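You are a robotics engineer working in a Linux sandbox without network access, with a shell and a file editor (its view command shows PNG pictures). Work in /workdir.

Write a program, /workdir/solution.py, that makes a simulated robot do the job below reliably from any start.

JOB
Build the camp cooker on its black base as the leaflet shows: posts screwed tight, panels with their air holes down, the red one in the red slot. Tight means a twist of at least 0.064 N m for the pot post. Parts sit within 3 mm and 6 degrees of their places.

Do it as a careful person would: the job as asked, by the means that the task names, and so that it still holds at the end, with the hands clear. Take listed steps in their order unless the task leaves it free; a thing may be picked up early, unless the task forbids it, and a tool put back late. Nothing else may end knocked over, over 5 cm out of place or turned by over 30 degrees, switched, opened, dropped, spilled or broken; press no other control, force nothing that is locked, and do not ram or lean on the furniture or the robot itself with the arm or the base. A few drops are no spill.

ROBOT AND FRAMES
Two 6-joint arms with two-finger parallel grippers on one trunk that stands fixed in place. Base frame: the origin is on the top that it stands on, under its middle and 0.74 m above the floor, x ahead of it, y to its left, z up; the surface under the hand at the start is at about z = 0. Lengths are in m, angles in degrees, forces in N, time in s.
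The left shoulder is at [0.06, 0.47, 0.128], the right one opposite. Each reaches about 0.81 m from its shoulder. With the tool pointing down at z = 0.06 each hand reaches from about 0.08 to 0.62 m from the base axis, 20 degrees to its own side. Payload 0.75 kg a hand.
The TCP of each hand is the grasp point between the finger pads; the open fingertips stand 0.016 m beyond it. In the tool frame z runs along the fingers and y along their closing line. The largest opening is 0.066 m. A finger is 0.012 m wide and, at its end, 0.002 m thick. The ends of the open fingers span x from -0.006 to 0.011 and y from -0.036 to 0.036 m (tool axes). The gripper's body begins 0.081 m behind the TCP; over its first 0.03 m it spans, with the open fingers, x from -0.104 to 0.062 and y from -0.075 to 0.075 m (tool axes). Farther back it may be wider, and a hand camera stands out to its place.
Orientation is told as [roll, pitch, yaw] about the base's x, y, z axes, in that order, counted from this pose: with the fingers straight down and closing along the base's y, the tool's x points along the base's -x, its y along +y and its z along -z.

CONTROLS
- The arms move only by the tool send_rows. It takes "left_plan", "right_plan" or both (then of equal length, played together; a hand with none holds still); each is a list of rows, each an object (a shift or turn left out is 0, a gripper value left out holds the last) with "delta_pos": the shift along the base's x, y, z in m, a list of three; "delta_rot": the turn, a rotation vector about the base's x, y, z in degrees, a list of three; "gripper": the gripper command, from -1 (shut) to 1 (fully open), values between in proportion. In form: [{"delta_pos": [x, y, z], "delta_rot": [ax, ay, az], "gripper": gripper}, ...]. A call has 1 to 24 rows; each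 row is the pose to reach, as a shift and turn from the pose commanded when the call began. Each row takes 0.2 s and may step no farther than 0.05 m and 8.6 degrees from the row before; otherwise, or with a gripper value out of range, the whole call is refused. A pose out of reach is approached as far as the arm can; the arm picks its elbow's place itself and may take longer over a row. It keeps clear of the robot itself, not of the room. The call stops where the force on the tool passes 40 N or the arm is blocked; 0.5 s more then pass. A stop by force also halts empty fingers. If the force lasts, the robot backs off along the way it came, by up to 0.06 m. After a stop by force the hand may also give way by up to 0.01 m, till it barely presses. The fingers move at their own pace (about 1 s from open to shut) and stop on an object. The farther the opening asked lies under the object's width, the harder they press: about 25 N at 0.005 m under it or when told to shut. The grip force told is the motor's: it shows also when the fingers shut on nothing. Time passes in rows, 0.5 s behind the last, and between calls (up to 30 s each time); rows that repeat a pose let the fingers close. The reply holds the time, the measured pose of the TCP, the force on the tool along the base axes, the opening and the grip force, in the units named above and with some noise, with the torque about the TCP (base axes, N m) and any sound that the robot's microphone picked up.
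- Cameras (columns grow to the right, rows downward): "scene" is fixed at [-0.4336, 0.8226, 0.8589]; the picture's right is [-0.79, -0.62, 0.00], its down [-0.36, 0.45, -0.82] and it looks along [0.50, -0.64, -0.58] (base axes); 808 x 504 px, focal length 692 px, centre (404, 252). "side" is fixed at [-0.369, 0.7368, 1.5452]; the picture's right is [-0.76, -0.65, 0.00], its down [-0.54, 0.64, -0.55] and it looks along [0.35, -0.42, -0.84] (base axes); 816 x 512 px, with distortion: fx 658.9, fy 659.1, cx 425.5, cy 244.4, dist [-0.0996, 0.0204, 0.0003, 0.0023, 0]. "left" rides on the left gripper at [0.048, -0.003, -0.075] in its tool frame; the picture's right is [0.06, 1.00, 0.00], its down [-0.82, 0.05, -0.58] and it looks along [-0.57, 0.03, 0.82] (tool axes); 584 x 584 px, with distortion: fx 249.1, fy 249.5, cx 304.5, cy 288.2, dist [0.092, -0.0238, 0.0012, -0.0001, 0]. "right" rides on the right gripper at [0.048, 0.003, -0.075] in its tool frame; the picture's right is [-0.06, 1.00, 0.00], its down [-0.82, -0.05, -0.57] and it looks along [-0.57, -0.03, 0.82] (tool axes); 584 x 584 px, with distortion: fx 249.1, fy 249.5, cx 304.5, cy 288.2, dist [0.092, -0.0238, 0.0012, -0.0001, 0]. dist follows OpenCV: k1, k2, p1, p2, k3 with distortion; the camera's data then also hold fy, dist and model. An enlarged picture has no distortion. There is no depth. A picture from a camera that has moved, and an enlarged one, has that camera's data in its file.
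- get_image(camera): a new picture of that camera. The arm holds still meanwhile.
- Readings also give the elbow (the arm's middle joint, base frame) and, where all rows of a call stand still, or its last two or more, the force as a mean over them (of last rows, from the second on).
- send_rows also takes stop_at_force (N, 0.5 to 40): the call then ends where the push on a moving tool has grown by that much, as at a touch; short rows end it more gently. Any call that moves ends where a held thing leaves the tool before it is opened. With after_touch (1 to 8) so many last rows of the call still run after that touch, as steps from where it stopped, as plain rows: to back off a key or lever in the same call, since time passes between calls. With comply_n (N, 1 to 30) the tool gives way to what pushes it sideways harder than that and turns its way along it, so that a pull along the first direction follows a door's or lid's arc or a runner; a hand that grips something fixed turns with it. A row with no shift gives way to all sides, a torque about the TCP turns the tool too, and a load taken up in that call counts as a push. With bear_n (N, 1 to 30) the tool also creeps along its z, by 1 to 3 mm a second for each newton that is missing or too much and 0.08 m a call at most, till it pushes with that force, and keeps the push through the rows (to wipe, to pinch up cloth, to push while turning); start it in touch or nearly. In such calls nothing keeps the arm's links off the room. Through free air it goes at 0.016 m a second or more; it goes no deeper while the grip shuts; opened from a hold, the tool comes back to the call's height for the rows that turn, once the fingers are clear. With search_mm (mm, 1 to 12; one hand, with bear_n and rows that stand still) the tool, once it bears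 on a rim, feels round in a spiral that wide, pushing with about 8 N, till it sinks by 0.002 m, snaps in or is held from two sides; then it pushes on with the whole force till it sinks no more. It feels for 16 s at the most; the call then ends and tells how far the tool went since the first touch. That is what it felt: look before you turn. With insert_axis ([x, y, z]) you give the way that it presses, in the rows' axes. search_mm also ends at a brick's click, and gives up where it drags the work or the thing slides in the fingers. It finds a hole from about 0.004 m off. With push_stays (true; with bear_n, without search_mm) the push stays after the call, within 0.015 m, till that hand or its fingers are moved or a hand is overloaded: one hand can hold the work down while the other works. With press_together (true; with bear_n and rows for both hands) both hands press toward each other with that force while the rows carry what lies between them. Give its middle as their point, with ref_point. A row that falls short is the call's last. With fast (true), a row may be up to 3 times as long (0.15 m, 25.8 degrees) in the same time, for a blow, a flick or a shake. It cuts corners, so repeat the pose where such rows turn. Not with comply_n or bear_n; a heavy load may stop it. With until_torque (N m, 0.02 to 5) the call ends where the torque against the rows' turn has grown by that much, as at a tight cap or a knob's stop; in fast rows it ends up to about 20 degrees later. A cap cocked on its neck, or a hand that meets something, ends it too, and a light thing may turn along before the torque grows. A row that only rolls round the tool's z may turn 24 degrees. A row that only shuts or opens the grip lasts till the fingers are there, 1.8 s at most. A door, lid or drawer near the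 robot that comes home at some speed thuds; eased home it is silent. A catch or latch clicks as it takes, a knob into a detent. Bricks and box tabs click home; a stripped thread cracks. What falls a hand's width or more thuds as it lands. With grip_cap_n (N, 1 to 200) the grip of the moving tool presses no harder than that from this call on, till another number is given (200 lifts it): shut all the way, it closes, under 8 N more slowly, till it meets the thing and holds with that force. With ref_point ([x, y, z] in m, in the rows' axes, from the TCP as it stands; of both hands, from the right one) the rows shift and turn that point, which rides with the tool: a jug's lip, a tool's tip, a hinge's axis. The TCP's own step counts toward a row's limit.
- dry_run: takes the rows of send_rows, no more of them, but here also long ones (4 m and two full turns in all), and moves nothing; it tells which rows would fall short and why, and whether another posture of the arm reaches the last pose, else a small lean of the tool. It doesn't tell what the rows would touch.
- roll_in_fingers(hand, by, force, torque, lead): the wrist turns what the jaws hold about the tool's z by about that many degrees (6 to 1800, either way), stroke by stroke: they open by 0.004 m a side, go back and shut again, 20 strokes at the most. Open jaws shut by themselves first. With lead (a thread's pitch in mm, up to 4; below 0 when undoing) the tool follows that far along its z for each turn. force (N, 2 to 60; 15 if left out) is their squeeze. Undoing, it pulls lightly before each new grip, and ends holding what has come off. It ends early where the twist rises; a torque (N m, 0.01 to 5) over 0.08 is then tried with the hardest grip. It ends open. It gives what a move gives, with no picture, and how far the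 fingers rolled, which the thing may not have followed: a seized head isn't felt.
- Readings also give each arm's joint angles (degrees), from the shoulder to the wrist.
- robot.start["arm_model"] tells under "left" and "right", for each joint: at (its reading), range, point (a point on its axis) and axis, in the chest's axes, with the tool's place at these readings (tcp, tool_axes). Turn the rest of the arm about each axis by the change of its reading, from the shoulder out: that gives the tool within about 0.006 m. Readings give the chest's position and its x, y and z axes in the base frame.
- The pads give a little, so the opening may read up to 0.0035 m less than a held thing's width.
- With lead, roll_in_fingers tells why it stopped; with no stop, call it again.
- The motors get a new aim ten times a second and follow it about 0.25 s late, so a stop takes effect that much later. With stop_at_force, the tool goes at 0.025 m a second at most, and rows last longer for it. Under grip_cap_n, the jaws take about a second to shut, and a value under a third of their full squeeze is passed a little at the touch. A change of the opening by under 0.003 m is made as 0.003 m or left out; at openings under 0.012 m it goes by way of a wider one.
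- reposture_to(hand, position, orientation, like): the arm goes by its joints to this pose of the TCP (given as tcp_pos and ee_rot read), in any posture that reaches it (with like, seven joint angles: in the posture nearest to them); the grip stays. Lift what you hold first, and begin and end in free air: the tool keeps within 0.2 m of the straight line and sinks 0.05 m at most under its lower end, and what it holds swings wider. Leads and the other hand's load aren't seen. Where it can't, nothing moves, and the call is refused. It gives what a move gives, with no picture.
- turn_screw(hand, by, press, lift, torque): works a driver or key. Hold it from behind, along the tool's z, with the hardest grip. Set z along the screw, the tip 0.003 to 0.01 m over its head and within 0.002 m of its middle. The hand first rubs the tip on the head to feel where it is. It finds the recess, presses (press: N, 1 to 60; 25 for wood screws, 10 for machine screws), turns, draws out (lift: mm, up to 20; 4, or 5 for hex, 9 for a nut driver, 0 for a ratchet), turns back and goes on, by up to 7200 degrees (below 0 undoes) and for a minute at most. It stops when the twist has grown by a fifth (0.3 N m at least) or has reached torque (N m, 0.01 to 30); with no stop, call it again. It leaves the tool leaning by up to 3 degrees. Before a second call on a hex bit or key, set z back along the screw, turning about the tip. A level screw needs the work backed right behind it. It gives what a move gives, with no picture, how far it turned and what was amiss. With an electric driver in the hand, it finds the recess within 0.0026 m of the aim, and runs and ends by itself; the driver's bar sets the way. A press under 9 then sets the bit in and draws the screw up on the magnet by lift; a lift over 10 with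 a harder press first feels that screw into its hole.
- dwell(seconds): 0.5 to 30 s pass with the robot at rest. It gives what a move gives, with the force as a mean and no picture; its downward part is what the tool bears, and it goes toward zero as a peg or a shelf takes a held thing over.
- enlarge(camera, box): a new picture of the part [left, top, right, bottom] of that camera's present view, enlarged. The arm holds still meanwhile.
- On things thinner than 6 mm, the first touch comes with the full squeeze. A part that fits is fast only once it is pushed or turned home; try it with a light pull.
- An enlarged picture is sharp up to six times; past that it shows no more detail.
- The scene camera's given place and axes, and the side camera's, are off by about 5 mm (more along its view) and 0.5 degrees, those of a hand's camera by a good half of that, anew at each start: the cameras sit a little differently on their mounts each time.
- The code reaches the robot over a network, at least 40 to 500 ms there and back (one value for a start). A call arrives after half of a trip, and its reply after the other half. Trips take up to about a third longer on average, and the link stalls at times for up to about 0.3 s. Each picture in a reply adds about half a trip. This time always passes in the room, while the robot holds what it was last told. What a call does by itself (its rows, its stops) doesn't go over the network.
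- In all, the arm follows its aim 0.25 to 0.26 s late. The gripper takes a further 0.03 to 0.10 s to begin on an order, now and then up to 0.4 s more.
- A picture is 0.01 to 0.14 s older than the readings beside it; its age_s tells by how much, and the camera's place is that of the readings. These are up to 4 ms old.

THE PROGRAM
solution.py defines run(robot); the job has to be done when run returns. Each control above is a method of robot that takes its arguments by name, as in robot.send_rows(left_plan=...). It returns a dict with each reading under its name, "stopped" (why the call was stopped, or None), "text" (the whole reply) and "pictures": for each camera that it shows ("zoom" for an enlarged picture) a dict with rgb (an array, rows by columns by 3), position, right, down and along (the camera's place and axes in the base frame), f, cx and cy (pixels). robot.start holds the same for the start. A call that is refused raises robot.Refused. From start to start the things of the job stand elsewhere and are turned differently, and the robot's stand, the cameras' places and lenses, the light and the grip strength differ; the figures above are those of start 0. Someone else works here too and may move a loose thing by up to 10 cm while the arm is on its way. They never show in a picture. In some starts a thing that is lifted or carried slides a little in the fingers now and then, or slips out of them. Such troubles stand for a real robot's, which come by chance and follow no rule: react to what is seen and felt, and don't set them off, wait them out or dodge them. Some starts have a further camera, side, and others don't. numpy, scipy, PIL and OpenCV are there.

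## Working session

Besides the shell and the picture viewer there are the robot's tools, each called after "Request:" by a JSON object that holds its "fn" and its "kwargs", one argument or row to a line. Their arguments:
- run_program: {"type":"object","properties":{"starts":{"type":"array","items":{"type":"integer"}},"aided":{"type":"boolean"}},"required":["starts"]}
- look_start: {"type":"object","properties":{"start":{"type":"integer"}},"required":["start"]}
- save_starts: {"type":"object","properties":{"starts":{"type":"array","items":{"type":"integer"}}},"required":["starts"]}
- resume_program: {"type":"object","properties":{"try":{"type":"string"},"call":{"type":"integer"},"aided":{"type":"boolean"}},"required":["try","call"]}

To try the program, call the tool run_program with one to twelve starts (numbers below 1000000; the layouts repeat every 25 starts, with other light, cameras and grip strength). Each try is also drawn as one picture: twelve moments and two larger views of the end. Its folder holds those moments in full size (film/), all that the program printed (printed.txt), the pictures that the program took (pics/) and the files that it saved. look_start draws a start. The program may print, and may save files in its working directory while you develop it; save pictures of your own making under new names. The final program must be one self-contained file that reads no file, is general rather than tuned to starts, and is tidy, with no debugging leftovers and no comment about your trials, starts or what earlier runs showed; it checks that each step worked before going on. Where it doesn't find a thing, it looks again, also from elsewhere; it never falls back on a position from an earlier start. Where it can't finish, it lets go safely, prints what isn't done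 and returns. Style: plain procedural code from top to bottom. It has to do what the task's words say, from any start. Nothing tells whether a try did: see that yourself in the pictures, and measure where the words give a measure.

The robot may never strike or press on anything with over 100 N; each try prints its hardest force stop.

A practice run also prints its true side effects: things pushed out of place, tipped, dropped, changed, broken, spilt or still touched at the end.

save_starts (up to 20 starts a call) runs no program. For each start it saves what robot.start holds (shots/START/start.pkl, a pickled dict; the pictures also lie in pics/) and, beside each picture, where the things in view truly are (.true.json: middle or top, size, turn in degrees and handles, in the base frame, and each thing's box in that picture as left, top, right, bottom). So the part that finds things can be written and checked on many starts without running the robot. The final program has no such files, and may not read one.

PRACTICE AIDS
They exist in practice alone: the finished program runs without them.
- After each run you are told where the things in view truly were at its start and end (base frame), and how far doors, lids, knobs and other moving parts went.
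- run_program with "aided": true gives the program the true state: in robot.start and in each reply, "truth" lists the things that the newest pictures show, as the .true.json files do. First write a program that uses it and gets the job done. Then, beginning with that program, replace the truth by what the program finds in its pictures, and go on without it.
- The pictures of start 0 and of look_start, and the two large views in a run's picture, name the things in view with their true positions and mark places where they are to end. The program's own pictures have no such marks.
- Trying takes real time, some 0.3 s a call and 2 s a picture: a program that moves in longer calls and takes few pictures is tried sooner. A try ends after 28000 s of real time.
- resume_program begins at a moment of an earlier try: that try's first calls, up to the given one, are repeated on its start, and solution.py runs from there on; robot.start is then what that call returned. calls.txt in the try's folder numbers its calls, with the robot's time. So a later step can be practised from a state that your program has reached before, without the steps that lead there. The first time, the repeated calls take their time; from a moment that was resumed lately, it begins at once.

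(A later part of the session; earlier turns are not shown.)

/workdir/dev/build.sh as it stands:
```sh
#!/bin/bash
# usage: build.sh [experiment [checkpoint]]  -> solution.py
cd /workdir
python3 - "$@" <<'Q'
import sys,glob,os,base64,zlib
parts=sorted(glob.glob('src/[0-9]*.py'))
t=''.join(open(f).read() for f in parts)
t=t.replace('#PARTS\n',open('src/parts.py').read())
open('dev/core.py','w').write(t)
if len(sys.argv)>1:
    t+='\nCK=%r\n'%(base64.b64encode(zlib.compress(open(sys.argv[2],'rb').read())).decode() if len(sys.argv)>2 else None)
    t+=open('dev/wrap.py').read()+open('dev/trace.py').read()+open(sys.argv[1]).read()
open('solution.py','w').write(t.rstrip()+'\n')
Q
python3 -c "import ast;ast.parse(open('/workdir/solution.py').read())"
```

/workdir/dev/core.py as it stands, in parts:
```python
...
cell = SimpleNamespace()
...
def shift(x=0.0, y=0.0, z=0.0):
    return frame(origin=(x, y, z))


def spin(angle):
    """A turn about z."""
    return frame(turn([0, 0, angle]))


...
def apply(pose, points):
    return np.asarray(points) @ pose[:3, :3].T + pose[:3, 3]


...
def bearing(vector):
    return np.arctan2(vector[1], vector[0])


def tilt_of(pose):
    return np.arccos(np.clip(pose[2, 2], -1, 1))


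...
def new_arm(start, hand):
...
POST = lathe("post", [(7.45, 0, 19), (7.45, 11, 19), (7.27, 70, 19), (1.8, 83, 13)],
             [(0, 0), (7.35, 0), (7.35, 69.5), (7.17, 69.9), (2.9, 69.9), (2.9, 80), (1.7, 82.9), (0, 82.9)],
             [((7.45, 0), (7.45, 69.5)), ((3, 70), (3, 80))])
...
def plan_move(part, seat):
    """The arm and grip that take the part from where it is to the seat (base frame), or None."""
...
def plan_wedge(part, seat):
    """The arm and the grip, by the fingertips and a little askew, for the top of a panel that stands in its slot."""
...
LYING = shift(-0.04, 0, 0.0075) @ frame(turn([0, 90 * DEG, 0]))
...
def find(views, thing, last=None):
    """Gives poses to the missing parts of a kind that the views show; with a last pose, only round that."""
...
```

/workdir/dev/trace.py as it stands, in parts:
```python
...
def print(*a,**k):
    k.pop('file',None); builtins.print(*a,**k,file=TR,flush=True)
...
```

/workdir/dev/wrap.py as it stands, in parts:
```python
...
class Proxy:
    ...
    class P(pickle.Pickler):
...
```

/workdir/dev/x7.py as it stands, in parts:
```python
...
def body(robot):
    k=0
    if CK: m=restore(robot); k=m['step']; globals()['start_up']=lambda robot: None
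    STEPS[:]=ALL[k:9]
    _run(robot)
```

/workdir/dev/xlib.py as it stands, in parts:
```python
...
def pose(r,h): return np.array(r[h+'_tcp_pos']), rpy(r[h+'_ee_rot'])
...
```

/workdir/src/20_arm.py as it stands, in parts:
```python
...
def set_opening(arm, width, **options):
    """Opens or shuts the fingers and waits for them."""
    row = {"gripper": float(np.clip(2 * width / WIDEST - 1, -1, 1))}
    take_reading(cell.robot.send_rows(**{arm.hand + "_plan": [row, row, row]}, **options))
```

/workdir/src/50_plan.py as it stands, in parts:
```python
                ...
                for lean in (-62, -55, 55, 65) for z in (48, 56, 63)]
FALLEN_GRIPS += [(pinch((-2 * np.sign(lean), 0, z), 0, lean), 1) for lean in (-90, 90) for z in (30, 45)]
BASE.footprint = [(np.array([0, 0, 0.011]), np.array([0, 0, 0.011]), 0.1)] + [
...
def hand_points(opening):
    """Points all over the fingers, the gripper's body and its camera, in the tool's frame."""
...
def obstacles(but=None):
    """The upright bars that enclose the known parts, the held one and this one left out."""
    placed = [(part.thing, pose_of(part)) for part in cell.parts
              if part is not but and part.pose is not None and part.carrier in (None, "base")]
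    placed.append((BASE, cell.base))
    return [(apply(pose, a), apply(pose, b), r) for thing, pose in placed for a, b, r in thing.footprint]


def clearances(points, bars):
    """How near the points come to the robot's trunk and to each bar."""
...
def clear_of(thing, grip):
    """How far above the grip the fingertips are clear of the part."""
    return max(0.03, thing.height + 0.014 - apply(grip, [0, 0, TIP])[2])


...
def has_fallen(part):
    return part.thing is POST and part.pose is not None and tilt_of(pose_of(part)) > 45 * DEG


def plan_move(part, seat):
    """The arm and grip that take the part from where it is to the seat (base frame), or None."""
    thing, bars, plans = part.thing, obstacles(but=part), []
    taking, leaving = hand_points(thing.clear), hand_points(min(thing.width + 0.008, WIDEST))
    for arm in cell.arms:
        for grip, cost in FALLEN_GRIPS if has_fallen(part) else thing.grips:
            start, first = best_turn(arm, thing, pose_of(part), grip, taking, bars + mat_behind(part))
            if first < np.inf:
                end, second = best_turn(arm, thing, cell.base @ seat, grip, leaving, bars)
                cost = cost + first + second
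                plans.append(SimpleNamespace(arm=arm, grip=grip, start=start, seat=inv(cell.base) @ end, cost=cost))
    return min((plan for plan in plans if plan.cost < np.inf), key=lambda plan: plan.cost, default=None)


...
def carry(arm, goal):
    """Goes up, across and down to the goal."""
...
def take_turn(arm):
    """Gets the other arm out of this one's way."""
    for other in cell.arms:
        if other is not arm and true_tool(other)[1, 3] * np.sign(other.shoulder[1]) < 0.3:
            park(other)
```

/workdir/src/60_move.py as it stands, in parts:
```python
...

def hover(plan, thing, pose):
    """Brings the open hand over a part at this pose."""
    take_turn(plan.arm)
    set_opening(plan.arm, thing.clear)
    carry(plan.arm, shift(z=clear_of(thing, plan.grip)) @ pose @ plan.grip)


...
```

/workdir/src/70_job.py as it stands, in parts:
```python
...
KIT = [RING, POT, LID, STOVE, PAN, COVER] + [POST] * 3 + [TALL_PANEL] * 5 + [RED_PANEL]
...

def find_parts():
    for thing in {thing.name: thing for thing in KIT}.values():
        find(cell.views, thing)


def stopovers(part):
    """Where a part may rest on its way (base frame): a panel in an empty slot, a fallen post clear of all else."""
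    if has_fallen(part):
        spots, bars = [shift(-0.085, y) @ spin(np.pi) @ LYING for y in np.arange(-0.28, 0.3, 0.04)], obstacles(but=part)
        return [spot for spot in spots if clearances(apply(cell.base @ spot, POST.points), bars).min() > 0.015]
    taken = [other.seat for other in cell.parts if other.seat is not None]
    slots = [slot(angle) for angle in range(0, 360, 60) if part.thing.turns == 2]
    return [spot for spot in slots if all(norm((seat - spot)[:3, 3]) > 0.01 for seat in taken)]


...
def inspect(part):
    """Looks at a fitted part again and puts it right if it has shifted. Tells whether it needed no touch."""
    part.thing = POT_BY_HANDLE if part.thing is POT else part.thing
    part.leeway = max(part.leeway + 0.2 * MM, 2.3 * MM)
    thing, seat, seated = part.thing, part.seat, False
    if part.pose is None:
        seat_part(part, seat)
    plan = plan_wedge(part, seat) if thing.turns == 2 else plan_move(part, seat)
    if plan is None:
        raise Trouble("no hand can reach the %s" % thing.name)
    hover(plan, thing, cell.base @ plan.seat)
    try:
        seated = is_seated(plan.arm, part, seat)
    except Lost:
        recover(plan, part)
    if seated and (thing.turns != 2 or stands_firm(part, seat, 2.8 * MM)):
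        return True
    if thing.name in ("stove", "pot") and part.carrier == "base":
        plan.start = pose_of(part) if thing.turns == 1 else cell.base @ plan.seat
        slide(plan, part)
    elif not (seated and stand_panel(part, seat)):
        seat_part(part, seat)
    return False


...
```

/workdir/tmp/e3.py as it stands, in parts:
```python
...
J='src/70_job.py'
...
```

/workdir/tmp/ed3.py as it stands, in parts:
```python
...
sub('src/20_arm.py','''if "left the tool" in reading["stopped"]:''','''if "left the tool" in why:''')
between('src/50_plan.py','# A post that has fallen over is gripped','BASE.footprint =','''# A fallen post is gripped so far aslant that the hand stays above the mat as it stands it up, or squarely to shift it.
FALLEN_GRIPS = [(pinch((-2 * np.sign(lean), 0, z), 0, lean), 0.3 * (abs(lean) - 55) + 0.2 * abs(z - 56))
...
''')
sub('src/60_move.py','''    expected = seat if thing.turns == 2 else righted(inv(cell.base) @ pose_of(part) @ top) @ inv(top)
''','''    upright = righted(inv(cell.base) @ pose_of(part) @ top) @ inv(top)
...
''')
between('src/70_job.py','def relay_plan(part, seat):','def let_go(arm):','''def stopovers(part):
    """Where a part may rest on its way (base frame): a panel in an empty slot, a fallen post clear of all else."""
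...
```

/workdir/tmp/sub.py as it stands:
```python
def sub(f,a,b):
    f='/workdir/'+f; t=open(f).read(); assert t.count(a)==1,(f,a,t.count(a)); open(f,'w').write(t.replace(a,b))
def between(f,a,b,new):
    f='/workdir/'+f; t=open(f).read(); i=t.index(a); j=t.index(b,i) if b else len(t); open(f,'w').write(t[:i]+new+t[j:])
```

View /workdir/tmp/m.png

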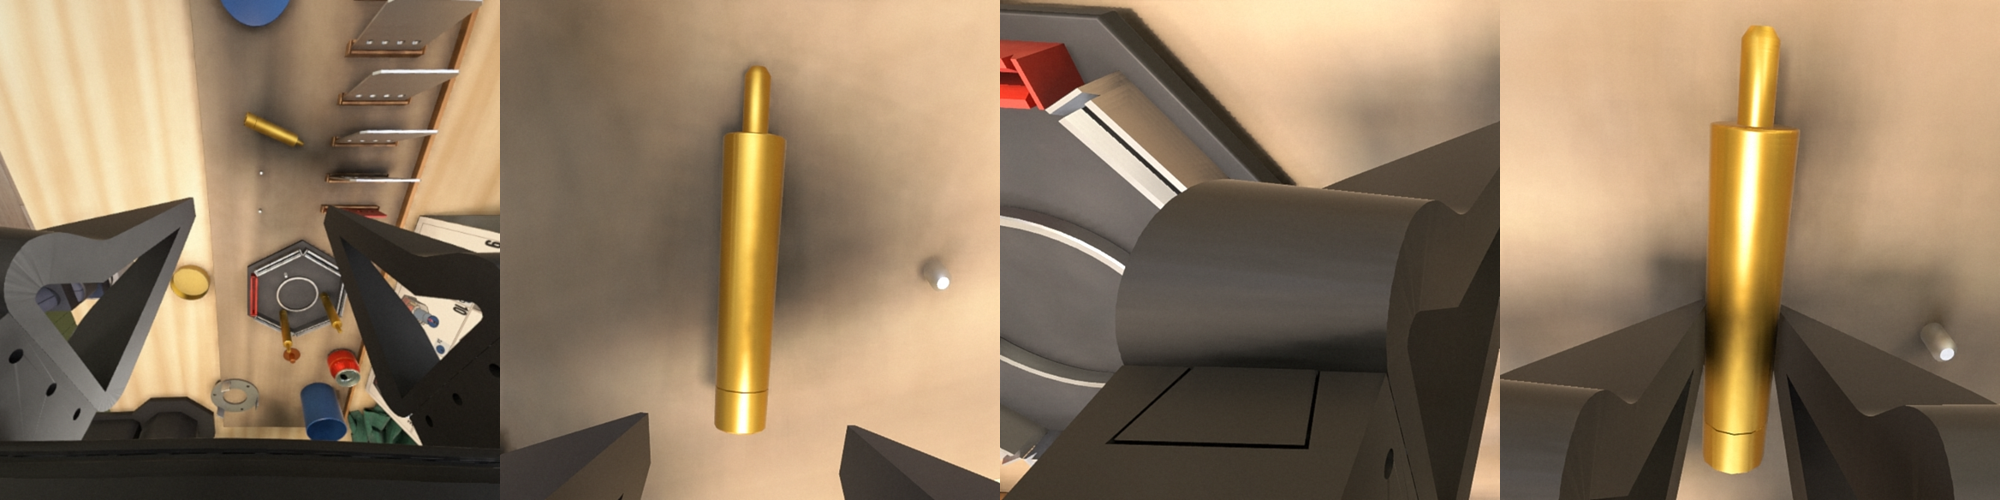

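```bash
cd /workdir/tmp && cat > ed4.py <<'EOF'
from sub import *
sub('src/70_job.py','''        spots, bars = [shift(-0.085, y) @ spin(np.pi) @ LYING for y in np.arange(-0.28, 0.3, 0.04)], obstacles(but=part)
        return [spot for spot in spots if clearances(apply(cell.base @ spot, POST.points), bars).min() > 0.015]
''','''        axis, bars = np.linspace([0, 0, 0], [0, 0, POST.height], 15), obstacles(but=part) + cell.pegs
        spots = [shift(-0.1, y) @ spin(np.pi) @ LYING for y in np.arange(-0.28, 0.33, 0.02)]
        return [spot for spot in spots if clearances(apply(cell.base @ spot, axis) * [1, 1, 0], bars).min() > 0.016]
''')
sub('src/70_job.py','''def find_parts():
    for thing in {thing.name: thing for thing in KIT}.values():
        find(cell.views, thing)
''','''def find_parts():
    """Finds the loose parts; each post stands on a short peg, which stays behind in the mat."""
    for thing in {thing.name: thing for thing in KIT}.values():
        find(cell.views, thing)
    tips = [apply(part.pose, [0, 0, 0.01]) for part in cell.parts if part.thing is POST and part.pose is not None]
    cell.pegs = [(tip, tip, 0.003) for tip in tips]
''')
sub('src/50_plan.py','''thing, bars, plans = part.thing, obstacles(but=part), []''','''thing, bars, plans = part.thing, obstacles(but=part) + cell.pegs, []''')
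EOF
python3 ed4.py && cd .. && dev/build.sh dev/x7.py && cat dev/planchk.py | head -40; grep -n "def checkpoint" -A22 dev/xlib.py
```

```text
from off import *
import json,time
NAMES={'pot post':POST,'priming pan':PAN,'red can stove':STOVE,'copper filler cover':COVER,'pot ring':RING,'tall windscreen panel':TALL_PANEL,'low windscreen panel':RED_PANEL,'blue brew pot':POT,'blue brew lid':LID}
def setup(k):
    st=pickle.load(open(f'/workdir/shots/{k}/start.pkl','rb')); cell.left,cell.right=cell.arms=[new_arm(st,h) for h in('left','right')]
    T={}
    for f in ('scene','side','left','right'):
        try: J=json.load(open(f'/workdir/shots/{k}/pics/000_{f}.true.json'))
        except FileNotFoundError: continue
        for t in J['things']: T[(t['name'],tuple(t['centre']))]=t
    cell.parts=[]; cell.snags=[]
    for t in T.values():
        c=t['centre']
        if t['name']=='cooker base': cell.base=shift(c[0],c[1],MAT)
        else:
            th=NAMES[t['name']]; P=shift(c[0],c[1],c[2]-t['size'][2]/2)@spin((t['yaw']+(90 if th is RING else 180 if th is POT else 0))*DEG)
            if th is POT: P=P@shift(0.0145)
            cell.parts.append(SimpleNamespace(thing=th,pose=P,carrier=None))
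slot=lambda a: spin(a*DEG)@shift(SLOT_RADIUS,0,PLATE)@spin(90*DEG)
SEATS=[(POST,spin(a*DEG)@shift(STUD_RADIUS,0,PLATE)) for a in(-120,0,120)]+[(PAN,shift(z=PLATE)),(STOVE,shift(z=PLATE+.0024)),(COVER,shift(z=PLATE+.0414)),(RING,shift(z=PLATE+.0695))]+[(TALL_PANEL,slot(a)) for a in(-60,-120,0,60,120)]+[(RED_PANEL,slot(180)),(POT,shift(z=PLATE+.0733)@spin(90*DEG)),(LID,shift(z=PLATE+.135))]
def describe(arm,T,th,w,part):
    q=posture(arm,T); return f'head {bearing(-T[:3,0])/DEG:5.0f} tilt {180-tilt_of(T)/DEG:3.0f} elb {q[2]/DEG:3.0f} roll {q[5]/DEG:4.0f} room {np.sort(clearances(apply(T,hand_points(w)),obstacles(part)))[:3]*1e3}'
if __name__=='__main__':
  for k in sys.argv[1:]:
    setup(k); print('start',k,cell.base[:2,3],len(cell.parts))
    for th,seat in SEATS:
        c=[p for p in cell.parts if p.thing is th and p.carrier is None]
        if not c: continue
        part=min(c,key=lambda p:p.pose[1,3]); t=time.time(); pl=plan_move(part,seat)
        if pl is None: print(th.name,'NONE')
        else: print(f'{th.name:10s} {pl.arm.hand:5s} cost {pl.cost:5.1f} pick',describe(pl.arm,pl.start@pl.grip,th,th.clear,part),'| put',describe(pl.arm,cell.base@pl.seat@pl.grip,th,min(th.width+.008,WIDEST),part),f'{time.time()-t:.1f}s')
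        part.pose,part.carrier=seat,'base'
```

```bash
cd /workdir && sed -i "s/cell.parts=\[\]; cell.snags=\[\]/cell.parts=[]; cell.snags=[]; cell.pegs=[]/" dev/planchk.py && cat >> dev/planchk.py <<'EOF'
_setup=setup
def setup(k):
    _setup(k); tips=[apply(p.pose,[0,0,.01]) for p in cell.parts if p.thing is POST]; cell.pegs=[(t,t,.003) for t in tips]
    for p in cell.parts: p.seat=None
EOF
cat > tmp/cmpplans.py <<'EOF'
import sys,importlib.util,pickle,json,numpy as np
def load(p,n):
    s=importlib.util.spec_from_file_location(n,p); m=importlib.util.module_from_spec(s); s.loader.exec_module(m); return m
def chain(m,k):
    from types import SimpleNamespace as NS
    cell=m.cell; D=m.DEG
    N={'pot post':m.POST,'priming pan':m.PAN,'red can stove':m.STOVE,'copper filler cover':m.COVER,'pot ring':m.RING,'tall windscreen panel':m.TALL_PANEL,'low windscreen panel':m.RED_PANEL,'blue brew pot':m.POT,'blue brew lid':m.LID}
    st=pickle.load(open(f'/workdir/shots/{k}/start.pkl','rb')); cell.left,cell.right=cell.arms=[m.new_arm(st,h) for h in('left','right')]
    T={}
    for f in ('scene','side','left','right'):
        try: J=json.load(open(f'/workdir/shots/{k}/pics/000_{f}.true.json'))
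        except FileNotFoundError: continue
        for t in J['things']: T[(t['name'],tuple(t['centre']))]=t
    cell.parts=[]; cell.snags=[]
    for t in T.values():
        c=t['centre']
        if t['name']=='cooker base': cell.base=m.shift(c[0],c[1],m.MAT)
        elif t['name'] in N:
            th=N[t['name']]; P=m.shift(c[0],c[1],c[2]-t['size'][2]/2)@m.spin((t['yaw']+(90 if th is m.RING else 180 if th is m.POT else 0))*D)
            if th is m.POT: P=P@m.shift(0.0145)
            cell.parts.append(NS(thing=th,pose=P,carrier=None,seat=None))
    tips=[m.apply(p.pose,[0,0,.01]) for p in cell.parts if p.thing is m.POST]; cell.pegs=[(t,t,.003) for t in tips]
    out=[]
    def d(pl):
        if pl is None: return None
        A,B=pl.start@pl.grip,cell.base@pl.seat@pl.grip
        return (pl.arm.hand,round(m.bearing(-A[:3,0])/D),round(180-m.tilt_of(A)/D),round(m.bearing(-B[:3,0])/D),tuple(np.round(m.apply(pl.grip,m.PAD)*1e3).astype(int).tolist()),round(np.degrees(np.arcsin(B[2,1])))),round(float(pl.cost),1)
    for s in m.STEPS:
        if s[1] is m.fit_part:
            th,seat=s[2:]; c=[p for p in cell.parts if p.thing is th and p.carrier is None]
            if not c: continue
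            part=min(c,key=lambda p:np.linalg.norm((p.pose-cell.base)[:2,3])); out.append((s[0],d(m.plan_move(part,seat)))); part.pose,part.carrier,part.seat=seat,'base',seat
            if th.turns==2: out.append(('wedge '+s[0],d(m.plan_wedge(part,seat))))
    for part in cell.parts:
        if part.thing.turns==2 and part.seat is not None: out.append(('last wedge %d'%round(m.bearing(part.seat[:3,3])/D),d(m.plan_wedge(part,part.seat))))
    return out
A=load('/workdir/keep/clean_045.py','a'); B=load('/workdir/dev/core.py','b')
for k in sys.argv[1:]:
    a,b=chain(A,k),chain(B,k)
    for x,y in zip(a,b):
        if (x[1] and x[1][0])!=(y[1] and y[1][0]): print(k,x[0],x[1],'->',y[1],flush=True)
    print(k,'done',len(a))
EOF
ls shots | tr '\n' ' '; nproc; (for g in "0 1 2" "3 4 5" "6 7 8" "9 13 20"; do python3 tmp/cmpplans.py $g > tmp/cmp_${g// /_}.txt 2>&1 & done; wait); cat tmp/cmp_*.txt | cut -c1-200
```

```text
0 1 10 11 12 13 14 15 16 17 18 19 2 20 21 22 23 24 3 4 5 6 7 8 9 2
0 done 27
1 done 27
2 done 27
3 done 27
4 done 27
5 done 27
6 done 27
7 done 27
8 done 27
9 done 27
13 done 27
20 done 27
```

```bash
cd /workdir && sed -i 's/\*13\*DEG/*19*DEG/' dev/x7.py && sed -i 's/ALL\[k:9\]/ALL[k:7]/' dev/x7.py && dev/build.sh dev/x7.py && grep -c . solution.py
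```

```text
1629
```

Request:
{"fn": "run_program", "kwargs": {
  "starts": [100,101,102,105,106,107],
  "aided": true
}}

```text
start 100: the program ran to its end; ended at 495 s after 238 calls; force stops 0; side effects: none; picture: runs/049_start100/film.png
truly, at the start (base frame, m): priming pan middle [0.163, -0.089, 0.013], turned 28.0 degrees; red can stove middle [0.43, -0.22, 0.032], turned -90.0 degrees; copper filler cover middle [0.34, -0.22, 0.018], turned -90.0 degrees; pot ring middle [0.222, -0.367, 0.02], turned 100.0 degrees; blue brew pot middle [0.41, -0.36, 0.044], turned -90.0 degrees; blue brew lid middle [0.194, 0.307, 0.024], turned -151.0 degrees; low windscreen panel middle [0.4, 0.1, 0.032], turned 0.0 degrees; tall windscreen panel middle [0.4, 0.147, 0.052], turned 0.0 degrees; tall windscreen panel middle [0.4, 0.192, 0.052], turned 0.0 degrees; tall windscreen panel middle [0.4, 0.237, 0.052], turned 0.0 degrees; tall windscreen panel middle [0.4, 0.282, 0.052], turned 0.0 degrees; tall windscreen panel middle [0.4, 0.327, 0.052], turned 0.0 degrees; pot post middle [0.265, 0.095, 0.051], turned -90.0 degrees; pot post middle [0.265, 0.15, 0.051], turned -90.0 degrees; pot post middle [0.265, 0.205, 0.051], turned -90.0 degrees; cooker base middle [0.335, -0.055, 0.02], turned -90.0 degrees
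truly, at the end (base frame, m): priming pan middle [0.162, -0.089, 0.013], turned 28.0 degrees; red can stove middle [0.43, -0.22, 0.032], turned -90.0 degrees; copper filler cover middle [0.34, -0.22, 0.018], turned -90.0 degrees; pot ring middle [0.222, -0.367, 0.02], turned 100.0 degrees; blue brew pot middle [0.41, -0.36, 0.044], turned -90.0 degrees; blue brew lid middle [0.194, 0.307, 0.024], turned -151.0 degrees; low windscreen panel middle [0.4, 0.1, 0.032], turned 0.0 degrees; tall windscreen panel middle [0.4, 0.149, 0.051], turned 0.0 degrees; tall windscreen panel middle [0.4, 0.194, 0.051], turned 0.0 degrees; tall windscreen panel middle [0.4, 0.239, 0.051], turned 0.0 degrees; tall windscreen panel middle [0.4, 0.284, 0.051], turned 0.0 degrees; tall windscreen panel middle [0.4, 0.329, 0.051], turned 0.0 degrees; pot post middle [0.312, -0.096, 0.061], turned -151.0 degrees; pot post middle [0.382, -0.055, 0.065], turned -60.0 degrees; pot post middle [0.311, -0.014, 0.065], turned 57.0 degrees; green camp t-shirt middle [0.596, -0.485, 0.035], its own corners (two of the hem, then the upper outer ends) [[0.677, -0.49, 0.002], [0.601, -0.508, 0.001], [0.58, -0.386, 0.001], [0.657, -0.558, 0.003]], the middle of its top edge [0.504, -0.433, 0.002], 17% lying open
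   DROP c123 t243 toward 265
 RECOVER post c123 t243 Lost('dropped') open 40.3
 look_for post c133 t265 [261.8 207.8 9.2]
   found [298.4 234.3 21.4] tilt 92
   truth [([0.313, 0.192, 0.017], 15.0, 90)]

start 101: the program ran to its end; ended at 866 s after 311 calls; force stops 0; side effects: none; picture: runs/049_start101/film.png
truly, at the start (base frame, m): priming pan middle [0.143, -0.043, 0.008], turned 12.0 degrees; red can stove middle [0.443, -0.225, 0.032], turned -54.0 degrees; copper filler cover middle [0.34, -0.22, 0.018], turned -90.0 degrees; pot ring middle [0.217, -0.352, 0.02], turned -160.0 degrees; blue brew pot middle [0.41, -0.36, 0.044], turned -90.0 degrees; blue brew lid middle [0.254, 0.338, 0.024], turned -74.0 degrees; low windscreen panel middle [0.4, 0.1, 0.032], turned 0.0 degrees; tall windscreen panel middle [0.4, 0.147, 0.052], turned 0.0 degrees; tall windscreen panel middle [0.4, 0.192, 0.052], turned 0.0 degrees; tall windscreen panel middle [0.4, 0.237, 0.052], turned 0.0 degrees; tall windscreen panel middle [0.4, 0.282, 0.052], turned 0.0 degrees; tall windscreen panel middle [0.4, 0.327, 0.052], turned 0.0 degrees; pot post middle [0.265, 0.095, 0.051], turned -90.0 degrees; pot post middle [0.265, 0.15, 0.051], turned -90.0 degrees; pot post middle [0.265, 0.205, 0.051], turned -90.0 degrees; cooker base middle [0.335, -0.055, 0.02], turned -90.0 degrees
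truly, at the end (base frame, m): priming pan middle [0.143, -0.043, 0.008], turned 12.0 degrees; red can stove middle [0.443, -0.225, 0.032], turned -54.0 degrees; copper filler cover middle [0.34, -0.22, 0.018], turned -90.0 degrees; pot ring middle [0.217, -0.352, 0.02], turned -160.0 degrees; blue brew pot middle [0.41, -0.36, 0.044], turned -90.0 degrees; blue brew lid middle [0.254, 0.338, 0.024], turned -74.0 degrees; low windscreen panel middle [0.4, 0.1, 0.032], turned 0.0 degrees; tall windscreen panel middle [0.4, 0.149, 0.051], turned 0.0 degrees; tall windscreen panel middle [0.4, 0.194, 0.051], turned 0.0 degrees; tall windscreen panel middle [0.401, 0.231, 0.051], turned 0.0 degrees; tall windscreen panel middle [0.4, 0.284, 0.051], turned 0.0 degrees; tall windscreen panel middle [0.4, 0.329, 0.051], turned 0.0 degrees; pot post middle [0.311, -0.096, 0.061], turned -121.0 degrees; pot post middle [0.382, -0.055, 0.065], turned -58.0 degrees; pot post middle [0.311, -0.014, 0.065], turned 56.0 degrees; green camp t-shirt middle [0.596, -0.485, 0.035], its own corners (two of the hem, then the upper outer ends) [[0.677, -0.49, 0.002], [0.601, -0.508, 0.001], [0.58, -0.386, 0.001], [0.657, -0.558, 0.003]], the middle of its top edge [0.504, -0.433, 0.002], 17% lying open
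   DROP c123 t298 toward -39
 RECOVER post c123 t298 Lost('dropped') open 40.2
 look_for post c133 t323 [258.1 214.0 8.9]
   found [298.8 281.9 22.2] tilt 91
   truth [([0.336, 0.242, 0.016], 42.0, 90)]
 RECOVER post c146 t380 Trouble('the fingers did not get round the post') open 36.0
 RECOVER post c159 t437 Trouble('the fingers did not get round the post') open 36.0
 RECOVER post c174 t503 Trouble('the fingers did not get round the post') open 36.0
 RECOVER post c187 t559 Trouble('the fingers did not get round the post') open 36.0
 look_for post c194 t577 [299.5 282.8 16.6]
   found [299.5 283.2 19.8] tilt 88
   truth [([0.337, 0.242, 0.016], 42.0, 90)]

start 102: the program ran to its end; ended at 582 s after 255 calls; force stops 0; side effects: none; picture: runs/049_start102/film.png
truly, at the start (base frame, m): priming pan middle [0.164, -0.205, 0.013], turned 167.0 degrees; red can stove middle [0.416, -0.244, 0.032], turned -176.0 degrees; copper filler cover middle [0.346, -0.207, 0.018], turned -73.0 degrees; pot ring middle [0.241, -0.333, 0.02], turned -178.0 degrees; blue brew pot middle [0.41, -0.359, 0.044], turned -90.0 degrees; blue brew lid middle [0.175, 0.337, 0.022], turned 166.0 degrees; low windscreen panel middle [0.4, 0.1, 0.032], turned 0.0 degrees; tall windscreen panel middle [0.4, 0.148, 0.052], turned 0.0 degrees; tall windscreen panel middle [0.4, 0.193, 0.052], turned 0.0 degrees; tall windscreen panel middle [0.4, 0.238, 0.052], turned 0.0 degrees; tall windscreen panel middle [0.4, 0.283, 0.052], turned 0.0 degrees; tall windscreen panel middle [0.4, 0.328, 0.052], turned 0.0 degrees; pot post middle [0.265, 0.095, 0.051], turned -90.0 degrees; pot post middle [0.265, 0.15, 0.051], turned -90.0 degrees; pot post middle [0.265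, 0.205, 0.051], turned -90.0 degrees; cooker base middle [0.335, -0.055, 0.02], turned -90.0 degrees
truly, at the end (base frame, m): priming pan middle [0.164, -0.205, 0.013], turned 167.0 degrees; red can stove middle [0.416, -0.244, 0.032], turned -176.0 degrees; copper filler cover middle [0.346, -0.207, 0.018], turned -73.0 degrees; pot ring middle [0.241, -0.333, 0.02], turned -178.0 degrees; blue brew pot middle [0.41, -0.359, 0.044], turned -90.0 degrees; blue brew lid middle [0.175, 0.337, 0.022], turned 167.0 degrees; low windscreen panel middle [0.4, 0.1, 0.032], turned 0.0 degrees; tall windscreen panel middle [0.4, 0.15, 0.051], turned 0.0 degrees; tall windscreen panel middle [0.4, 0.195, 0.051], turned 0.0 degrees; tall windscreen panel middle [0.4, 0.24, 0.051], turned 0.0 degrees; tall windscreen panel middle [0.4, 0.285, 0.051], turned 0.0 degrees; tall windscreen panel middle [0.4, 0.33, 0.051], turned 0.0 degrees; pot post middle [0.312, -0.096, 0.061], turned -134.0 degrees; pot post middle [0.311, -0.015, 0.065], turned -41.0 degrees; pot post middle [0.382, -0.055, 0.065], turned -103.0 degrees; green camp t-shirt middle [0.596, -0.485, 0.035], its own corners (two of the hem, then the upper outer ends) [[0.677, -0.489, 0.002], [0.601, -0.508, 0.001], [0.58, -0.386, 0.001], [0.657, -0.558, 0.003]], the middle of its top edge [0.504, -0.432, 0.002], 17% lying open
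   DROP c97 t213 toward -44
 RECOVER post c97 t213 Lost('dropped') open 39.9
 look_for post c107 t236 [246.3 161.6 7.8]
   found [226.0 165.0 21.9] tilt 90
   truth [([0.265, 0.117, 0.017], 30.0, 90)]
 RECOVER post c137 t302 Lost('the post is not in the fingers') open 19.6
 RECOVER post c152 t345 Lost('the post is not in the fingers') open 19.6

start 105: the program ran to its end; ended at 1425 s after 498 calls; force stops 1, the hardest at 44 N; side effects: none; picture: runs/049_start105/film.png
truly, at the start (base frame, m): priming pan middle [0.173, -0.096, 0.015], turned -22.0 degrees; red can stove middle [0.43, -0.17, 0.032], turned -90.0 degrees; copper filler cover middle [0.361, -0.147, 0.018], turned -99.0 degrees; pot ring middle [0.16, -0.241, 0.017], turned -80.0 degrees; blue brew pot middle [0.41, -0.309, 0.044], turned -90.0 degrees; blue brew lid middle [0.251, 0.375, 0.024], turned -100.0 degrees; low windscreen panel middle [0.4, 0.15, 0.032], turned 0.0 degrees; tall windscreen panel middle [0.4, 0.198, 0.052], turned 0.0 degrees; tall windscreen panel middle [0.4, 0.243, 0.052], turned 0.0 degrees; tall windscreen panel middle [0.4, 0.288, 0.052], turned 0.0 degrees; tall windscreen panel middle [0.4, 0.333, 0.052], turned 0.0 degrees; tall windscreen panel middle [0.4, 0.378, 0.052], turned 0.0 degrees; pot post middle [0.265, 0.145, 0.051], turned -90.0 degrees; pot post middle [0.265, 0.2, 0.051], turned -90.0 degrees; pot post middle [0.265, 0.255, 0.051], turned -90.0 degrees; cooker base middle [0.335, -0.005, 0.02], turned -90.0 degrees
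truly, at the end (base frame, m): priming pan middle [0.173, -0.096, 0.015], turned -22.0 degrees; red can stove middle [0.43, -0.17, 0.032], turned -90.0 degrees; copper filler cover middle [0.361, -0.147, 0.018], turned -99.0 degrees; pot ring middle [0.16, -0.241, 0.017], turned -80.0 degrees; blue brew pot middle [0.41, -0.309, 0.044], turned -90.0 degrees; blue brew lid middle [0.262, 0.389, 0.024], turned -110.0 degrees; low windscreen panel middle [0.4, 0.15, 0.032], turned 0.0 degrees; tall windscreen panel middle [0.4, 0.199, 0.051], turned 0.0 degrees; tall windscreen panel middle [0.4, 0.244, 0.051], turned 0.0 degrees; tall windscreen panel middle [0.4, 0.289, 0.051], turned 0.0 degrees; tall windscreen panel middle [0.4, 0.334, 0.051], turned 0.0 degrees; tall windscreen panel middle [0.4, 0.379, 0.051], turned 0.0 degrees; pot post middle [0.311, -0.045, 0.061], turned -89.0 degrees; pot post middle [0.382, -0.005, 0.065], turned -75.0 degrees; pot post middle [0.312, 0.036, 0.065], turned -62.0 degrees; green camp t-shirt middle [0.596, -0.435, 0.035], its own corners (two of the hem, then the upper outer ends) [[0.677, -0.439, 0.002], [0.601, -0.458, 0.001], [0.58, -0.336, 0.001], [0.657, -0.508, 0.003]], the middle of its top edge [0.504, -0.382, 0.002], 17% lying open
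missing ['ring']
   DROP c125 t258 toward 175
 RECOVER post c125 t258 Lost('dropped') open 40.3
 look_for post c135 t281 [265.3 258.3 9.3]
   found [298.7 316.5 20.8] tilt 87
   truth [([0.258, 0.323, 0.017], 77.0, 90)]
 RECOVER post c151 t333 Lost('the post is not in the fingers') open 24.8
 RECOVER post c166 t386 Trouble('the fingers did not get round the post') open 35.6
 RECOVER post c181 t442 Trouble('the fingers did not get round the post') open 35.6
 RECOVER post c197 t496 Trouble('the fingers did not get round the post') open 35.6
 RECOVER post c212 t552 Trouble('the fingers did not get round the post') open 35.6
 RECOVER post c227 t608 Trouble('the fingers did not get round the post') open 35.6
FAILED post at 120 degrees c234 t624 Trouble('the post would not stay in its seat')
 RECOVER post c245 t667 Trouble('the fingers did not get round the post') open 35.6
 RECOVER post c260 t722 Trouble('the fingers did not get round the post') open 35.6
 RECOVER post c274 t775 Trouble('the fingers did not get round the post') open 35.6
 RECOVER post c289 t830 Trouble('the fingers did not get round the post') open 35.6
 RECOVER post c303 t885 Trouble('the fingers did not get round the post') open 35.6
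 RECOVER post c318 t941 Trouble('the fingers did not get round the post') open 35.6
 RECOVER post c334 t997 Trouble('the fingers did not get round the post') open 35.6
FAILED post at 120 degrees c343 t1021 Trouble('the post would not stay in its seat')
 RECOVER post c354 t1063 Trouble('the fingers did not get round the post') open 35.6
 RECOVER post c370 t1119 Trouble('the fingers did not get round the post') open 35.6
 RECOVER post c385 t1175 Trouble('the fingers did not get round the post') open 35.6

start 106: the program ran to its end; ended at 394 s after 203 calls; force stops 0; side effects: none; picture: runs/049_start106/film.png
truly, at the start (base frame, m): priming pan middle [0.178, -0.029, 0.015], turned -57.0 degrees; red can stove middle [0.409, -0.221, 0.032], turned -108.0 degrees; copper filler cover middle [0.34, -0.22, 0.018], turned -90.0 degrees; pot ring middle [0.229, -0.395, 0.02], turned -68.0 degrees; blue brew pot middle [0.41, -0.359, 0.044], turned -90.0 degrees; blue brew lid middle [0.249, 0.339, 0.024], turned -126.0 degrees; low windscreen panel middle [0.4, 0.1, 0.032], turned 0.0 degrees; tall windscreen panel middle [0.4, 0.148, 0.052], turned 0.0 degrees; tall windscreen panel middle [0.4, 0.193, 0.052], turned 0.0 degrees; tall windscreen panel middle [0.4, 0.238, 0.052], turned 0.0 degrees; tall windscreen panel middle [0.4, 0.283, 0.052], turned 0.0 degrees; tall windscreen panel middle [0.4, 0.328, 0.052], turned 0.0 degrees; pot post middle [0.265, 0.095, 0.051], turned -90.0 degrees; pot post middle [0.265, 0.15, 0.051], turned -90.0 degrees; pot post middle [0.265, 0.205, 0.051], turned -90.0 degrees; cooker base middle [0.335, -0.055, 0.02], turned -90.0 degrees
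truly, at the end (base frame, m): priming pan middle [0.177, -0.029, 0.015], turned -57.0 degrees; red can stove middle [0.409, -0.221, 0.032], turned -108.0 degrees; copper filler cover middle [0.34, -0.22, 0.018], turned -90.0 degrees; pot ring middle [0.229, -0.395, 0.02], turned -68.0 degrees; blue brew pot middle [0.41, -0.359, 0.044], turned -90.0 degrees; blue brew lid middle [0.249, 0.339, 0.024], turned -126.0 degrees; low windscreen panel middle [0.4, 0.1, 0.032], turned 0.0 degrees; tall windscreen panel middle [0.4, 0.149, 0.051], turned 0.0 degrees; tall windscreen panel middle [0.4, 0.194, 0.051], turned 0.0 degrees; tall windscreen panel middle [0.4, 0.239, 0.051], turned 0.0 degrees; tall windscreen panel middle [0.4, 0.284, 0.051], turned 0.0 degrees; tall windscreen panel middle [0.4, 0.329, 0.051], turned 0.0 degrees; pot post middle [0.311, -0.097, 0.061], turned -127.0 degrees; pot post middle [0.381, -0.057, 0.065], turned -58.0 degrees; pot post middle [0.31, -0.016, 0.065], turned -29.0 degrees; cooker base middle [0.334, -0.057, 0.02], turned -90.0 degrees
   DROP c126 t237 toward 9
 RECOVER post c126 t237 Lost('dropped') open 40.0

start 107: the program ran to its end; ended at 696 s after 270 calls; force stops 0; side effects: none; picture: runs/049_start107/film.png
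truly, at the start (base frame, m): priming pan middle [0.173, -0.008, 0.015], turned 4.0 degrees; red can stove middle [0.43, -0.22, 0.032], turned -90.0 degrees; copper filler cover middle [0.347, -0.234, 0.018], turned 78.0 degrees; pot ring middle [0.26, -0.35, 0.02], turned -90.0 degrees; blue brew pot middle [0.41, -0.359, 0.044], turned -90.0 degrees; blue brew lid middle [0.181, 0.258, 0.023], turned 63.0 degrees; low windscreen panel middle [0.4, 0.1, 0.032], turned 0.0 degrees; tall windscreen panel middle [0.4, 0.148, 0.052], turned 0.0 degrees; tall windscreen panel middle [0.4, 0.193, 0.052], turned 0.0 degrees; tall windscreen panel middle [0.4, 0.238, 0.052], turned 0.0 degrees; tall windscreen panel middle [0.4, 0.283, 0.052], turned 0.0 degrees; tall windscreen panel middle [0.4, 0.328, 0.052], turned 0.0 degrees; pot post middle [0.265, 0.095, 0.051], turned -90.0 degrees; pot post middle [0.265, 0.15, 0.051], turned -90.0 degrees; pot post middle [0.265, 0.205, 0.051], turned -90.0 degrees; cooker base middle [0.335, -0.055, 0.02], turned -90.0 degrees
truly, at the end (base frame, m): priming pan middle [0.173, -0.008, 0.015], turned 4.0 degrees; red can stove middle [0.43, -0.22, 0.032], turned -90.0 degrees; copper filler cover middle [0.347, -0.234, 0.018], turned 78.0 degrees; pot ring middle [0.26, -0.35, 0.02], turned -90.0 degrees; blue brew pot middle [0.41, -0.359, 0.044], turned -90.0 degrees; blue brew lid middle [0.181, 0.258, 0.023], turned 63.0 degrees; low windscreen panel middle [0.4, 0.1, 0.032], turned 0.0 degrees; tall windscreen panel middle [0.4, 0.148, 0.052], turned 0.0 degrees; tall windscreen panel middle [0.4, 0.193, 0.052], turned 0.0 degrees; tall windscreen panel middle [0.4, 0.238, 0.052], turned 0.0 degrees; tall windscreen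 panel middle [0.4, 0.283, 0.052], turned 0.0 degrees; tall windscreen panel middle [0.4, 0.328, 0.052], turned 0.0 degrees; pot post middle [-0.007, 0.11, 0.008], turned 175.0 degrees; pot post middle [0.265, 0.15, 0.051], turned -90.0 degrees; pot post middle [0.265, 0.205, 0.051], turned -90.0 degrees; green camp t-shirt middle [0.596, -0.485, 0.035], its own corners (two of the hem, then the upper outer ends) [[0.677, -0.489, 0.002], [0.601, -0.508, 0.001], [0.58, -0.386, 0.001], [0.657, -0.558, 0.003]], the middle of its top edge [0.504, -0.432, 0.002], 17% lying open
   DROP c81 t182 toward 257
 RECOVER post c81 t182 Lost('dropped') open 39.9
 look_for post c91 t205 [252.8 100.1 8.1]
   truth [([-0.007, 0.11, 0.008], 175.0, 90)]
FAILED post at -120 degrees c138 t319 Trouble('the post was not found')
 look_for post c142 t348 None
   truth [([-0.007, 0.11, 0.008], 175.0, 90)]
FAILED post at -120 degrees c180 t435 Trouble('the post was not found')
 look_for post c184 t464 None
   truth [([-0.007, 0.11, 0.008], 175.0, 90)]
FAILED post at -120 degrees c222 t550 Trouble('the post was not found')
 look_for post c226 t578 None
   truth [([-0.007, 0.11, 0.008], 175.0, 90)]
FAILED post at -120 degrees c264 t664 Trouble('the post was not found')
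```

```bash
cd /workdir/tmp && cat > ed5.py <<'EOF'
from sub import *
sub('src/50_plan.py','for lean in (-90, 90) for z in (30, 45)]','for lean in (-90, 90) for z in (12, 28, 44, 60)]')
sub('src/50_plan.py','''def plan_move(part, seat):''','''def opening_for(part):
    """How far the fingers open to pass round the part; a fallen post often lies close beside something."""
    return 0.025 if has_fallen(part) else part.thing.clear


def plan_move(part, seat):''')
sub('src/50_plan.py','taking, leaving = hand_points(thing.clear),','taking, leaving = hand_points(opening_for(part)),')
sub('src/60_move.py','''def hover(plan, thing, pose):
    """Brings the open hand over a part at this pose."""
    take_turn(plan.arm)
    set_opening(plan.arm, thing.clear)
    carry(plan.arm, shift(z=clear_of(thing, plan.grip)) @ pose @ plan.grip)
''','''def hover(plan, part, pose):
    """Brings the open hand over the part at this pose."""
    take_turn(plan.arm)
    set_opening(plan.arm, opening_for(part))
    carry(plan.arm, shift(z=clear_of(part.thing, plan.grip)) @ pose @ plan.grip)
''')
sub('src/60_move.py','hover(plan, thing, pose)','hover(plan, part, pose)')
sub('src/70_job.py','hover(plan, thing, cell.base @ plan.seat)','hover(plan, part, cell.base @ plan.seat)')
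EOF
python3 ed5.py && cd .. && grep -n "hover" src/*.py dev/trace.py dev/x*.py; dev/build.sh dev/x7.py; ls runs/049_start105 runs/049_start101 | grep ck; grep -n "checkpoint" runs/049_start105/trace.txt runs/049_start101/trace.txt; cat dev/build.sh
```

```text
src/60_move.py:81:def hover(plan, part, pose):
src/60_move.py:98:    hover(plan, part, pose)
src/70_job.py:158:    hover(plan, part, cell.base @ plan.seat)
ck_03.pkl
ck_04.pkl
ck_05.pkl
ck_06.pkl
ck_07.pkl
ck_03.pkl
ck_04.pkl
ck_05.pkl
ck_06.pkl
ck_07.pkl
runs/049_start105/trace.txt:179:## checkpoint 03 at call 67 clock 129.7
runs/049_start105/trace.txt:223:## checkpoint 04 at call 92 clock 197.3
runs/049_start105/trace.txt:255:## checkpoint 05 at call 112 clock 232.0
runs/049_start105/trace.txt:597:## checkpoint 06 at call 450 clock 1316.8
runs/049_start105/trace.txt:658:## checkpoint 07 at call 496 clock 1418.1
runs/049_start101/trace.txt:183:## checkpoint 03 at call 68 clock 151.0
runs/049_start101/trace.txt:216:## checkpoint 04 at call 91 clock 225.0
runs/049_start101/trace.txt:249:## checkpoint 05 at call 112 clock 269.9
runs/049_start101/trace.txt:468:## checkpoint 06 at call 267 clock 751.3
runs/049_start101/trace.txt:529:## checkpoint 07 at call 309 clock 858.3
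#!/bin/bash
# usage: build.sh [experiment [checkpoint]]  -> solution.py
cd /workdir
python3 - "$@" <<'Q'
import sys,glob,os,base64,zlib
parts=sorted(glob.glob('src/[0-9]*.py'))
t=''.join(open(f).read() for f in parts)
t=t.replace('#PARTS\n',open('src/parts.py').read())
open('dev/core.py','w').write(t)
if len(sys.argv)>1:
    t+='\nCK=%r\n'%(base64.b64encode(zlib.compress(open(sys.argv[2],'rb').read())).decode() if len(sys.argv)>2 else None)
    t+=open('dev/wrap.py').read()+open('dev/trace.py').read()+open(sys.argv[1]).read()
open('solution.py','w').write(t.rstrip()+'\n')
Q
python3 -c "import ast;ast.parse(open('/workdir/solution.py').read())"
```

```bash
cd /workdir && ls keep dev src && cat dev/build.sh && wc -l src/*.py solution.py keep/clean_045.py
```

```text
dev:
build.sh
core.py
droop.py
e1.py
e10.py
e11.py
e12.py
e13.py
e14.py
e15.py
e16.py
e17.py
e18.py
e19.py
e2.py
e3.py
e4.py
e5.py
e6.py
e7.py
e8.py
e9.py
fitarm.py
fitbase.py
fitbase2.py
fitbase3.py
fitfing.py
fits.py
geo.py
kin.py
off.py
planchk.py
pr.sh
replay.py
trace.py
vis0.py
wrap.py
x1.py
x2.py
x3.py
x5.py
x6.py
x7.py
xlib.py

keep:
clean_040.py
clean_045.py
src_040
src_044
src_045

src:
00_head.py
10_geom.py
20_arm.py
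30_see.py
40_cal.py
50_plan.py
55_find.py
60_move.py
70_job.py
parts.py
#!/bin/bash
# usage: build.sh [experiment [checkpoint]]  -> solution.py
cd /workdir
python3 - "$@" <<'Q'
import sys,glob,os,base64,zlib
parts=sorted(glob.glob('src/[0-9]*.py'))
t=''.join(open(f).read() for f in parts)
t=t.replace('#PARTS\n',open('src/parts.py').read())
open('dev/core.py','w').write(t)
if len(sys.argv)>1:
    t+='\nCK=%r\n'%(base64.b64encode(zlib.compress(open(sys.argv[2],'rb').read())).decode() if len(sys.argv)>2 else None)
    t+=open('dev/wrap.py').read()+open('dev/trace.py').read()+open(sys.argv[1]).read()
open('solution.py','w').write(t.rstrip()+'\n')
Q
python3 -c "import ast;ast.parse(open('/workdir/solution.py').read())"
    35 src/00_head.py
    81 src/10_geom.py
   226 src/20_arm.py
   336 src/30_see.py
   161 src/40_cal.py
   210 src/50_plan.py
   192 src/55_find.py
   328 src/60_move.py
   226 src/70_job.py
    51 src/parts.py
  2003 solution.py
  1768 keep/clean_045.py
  5617 total
```

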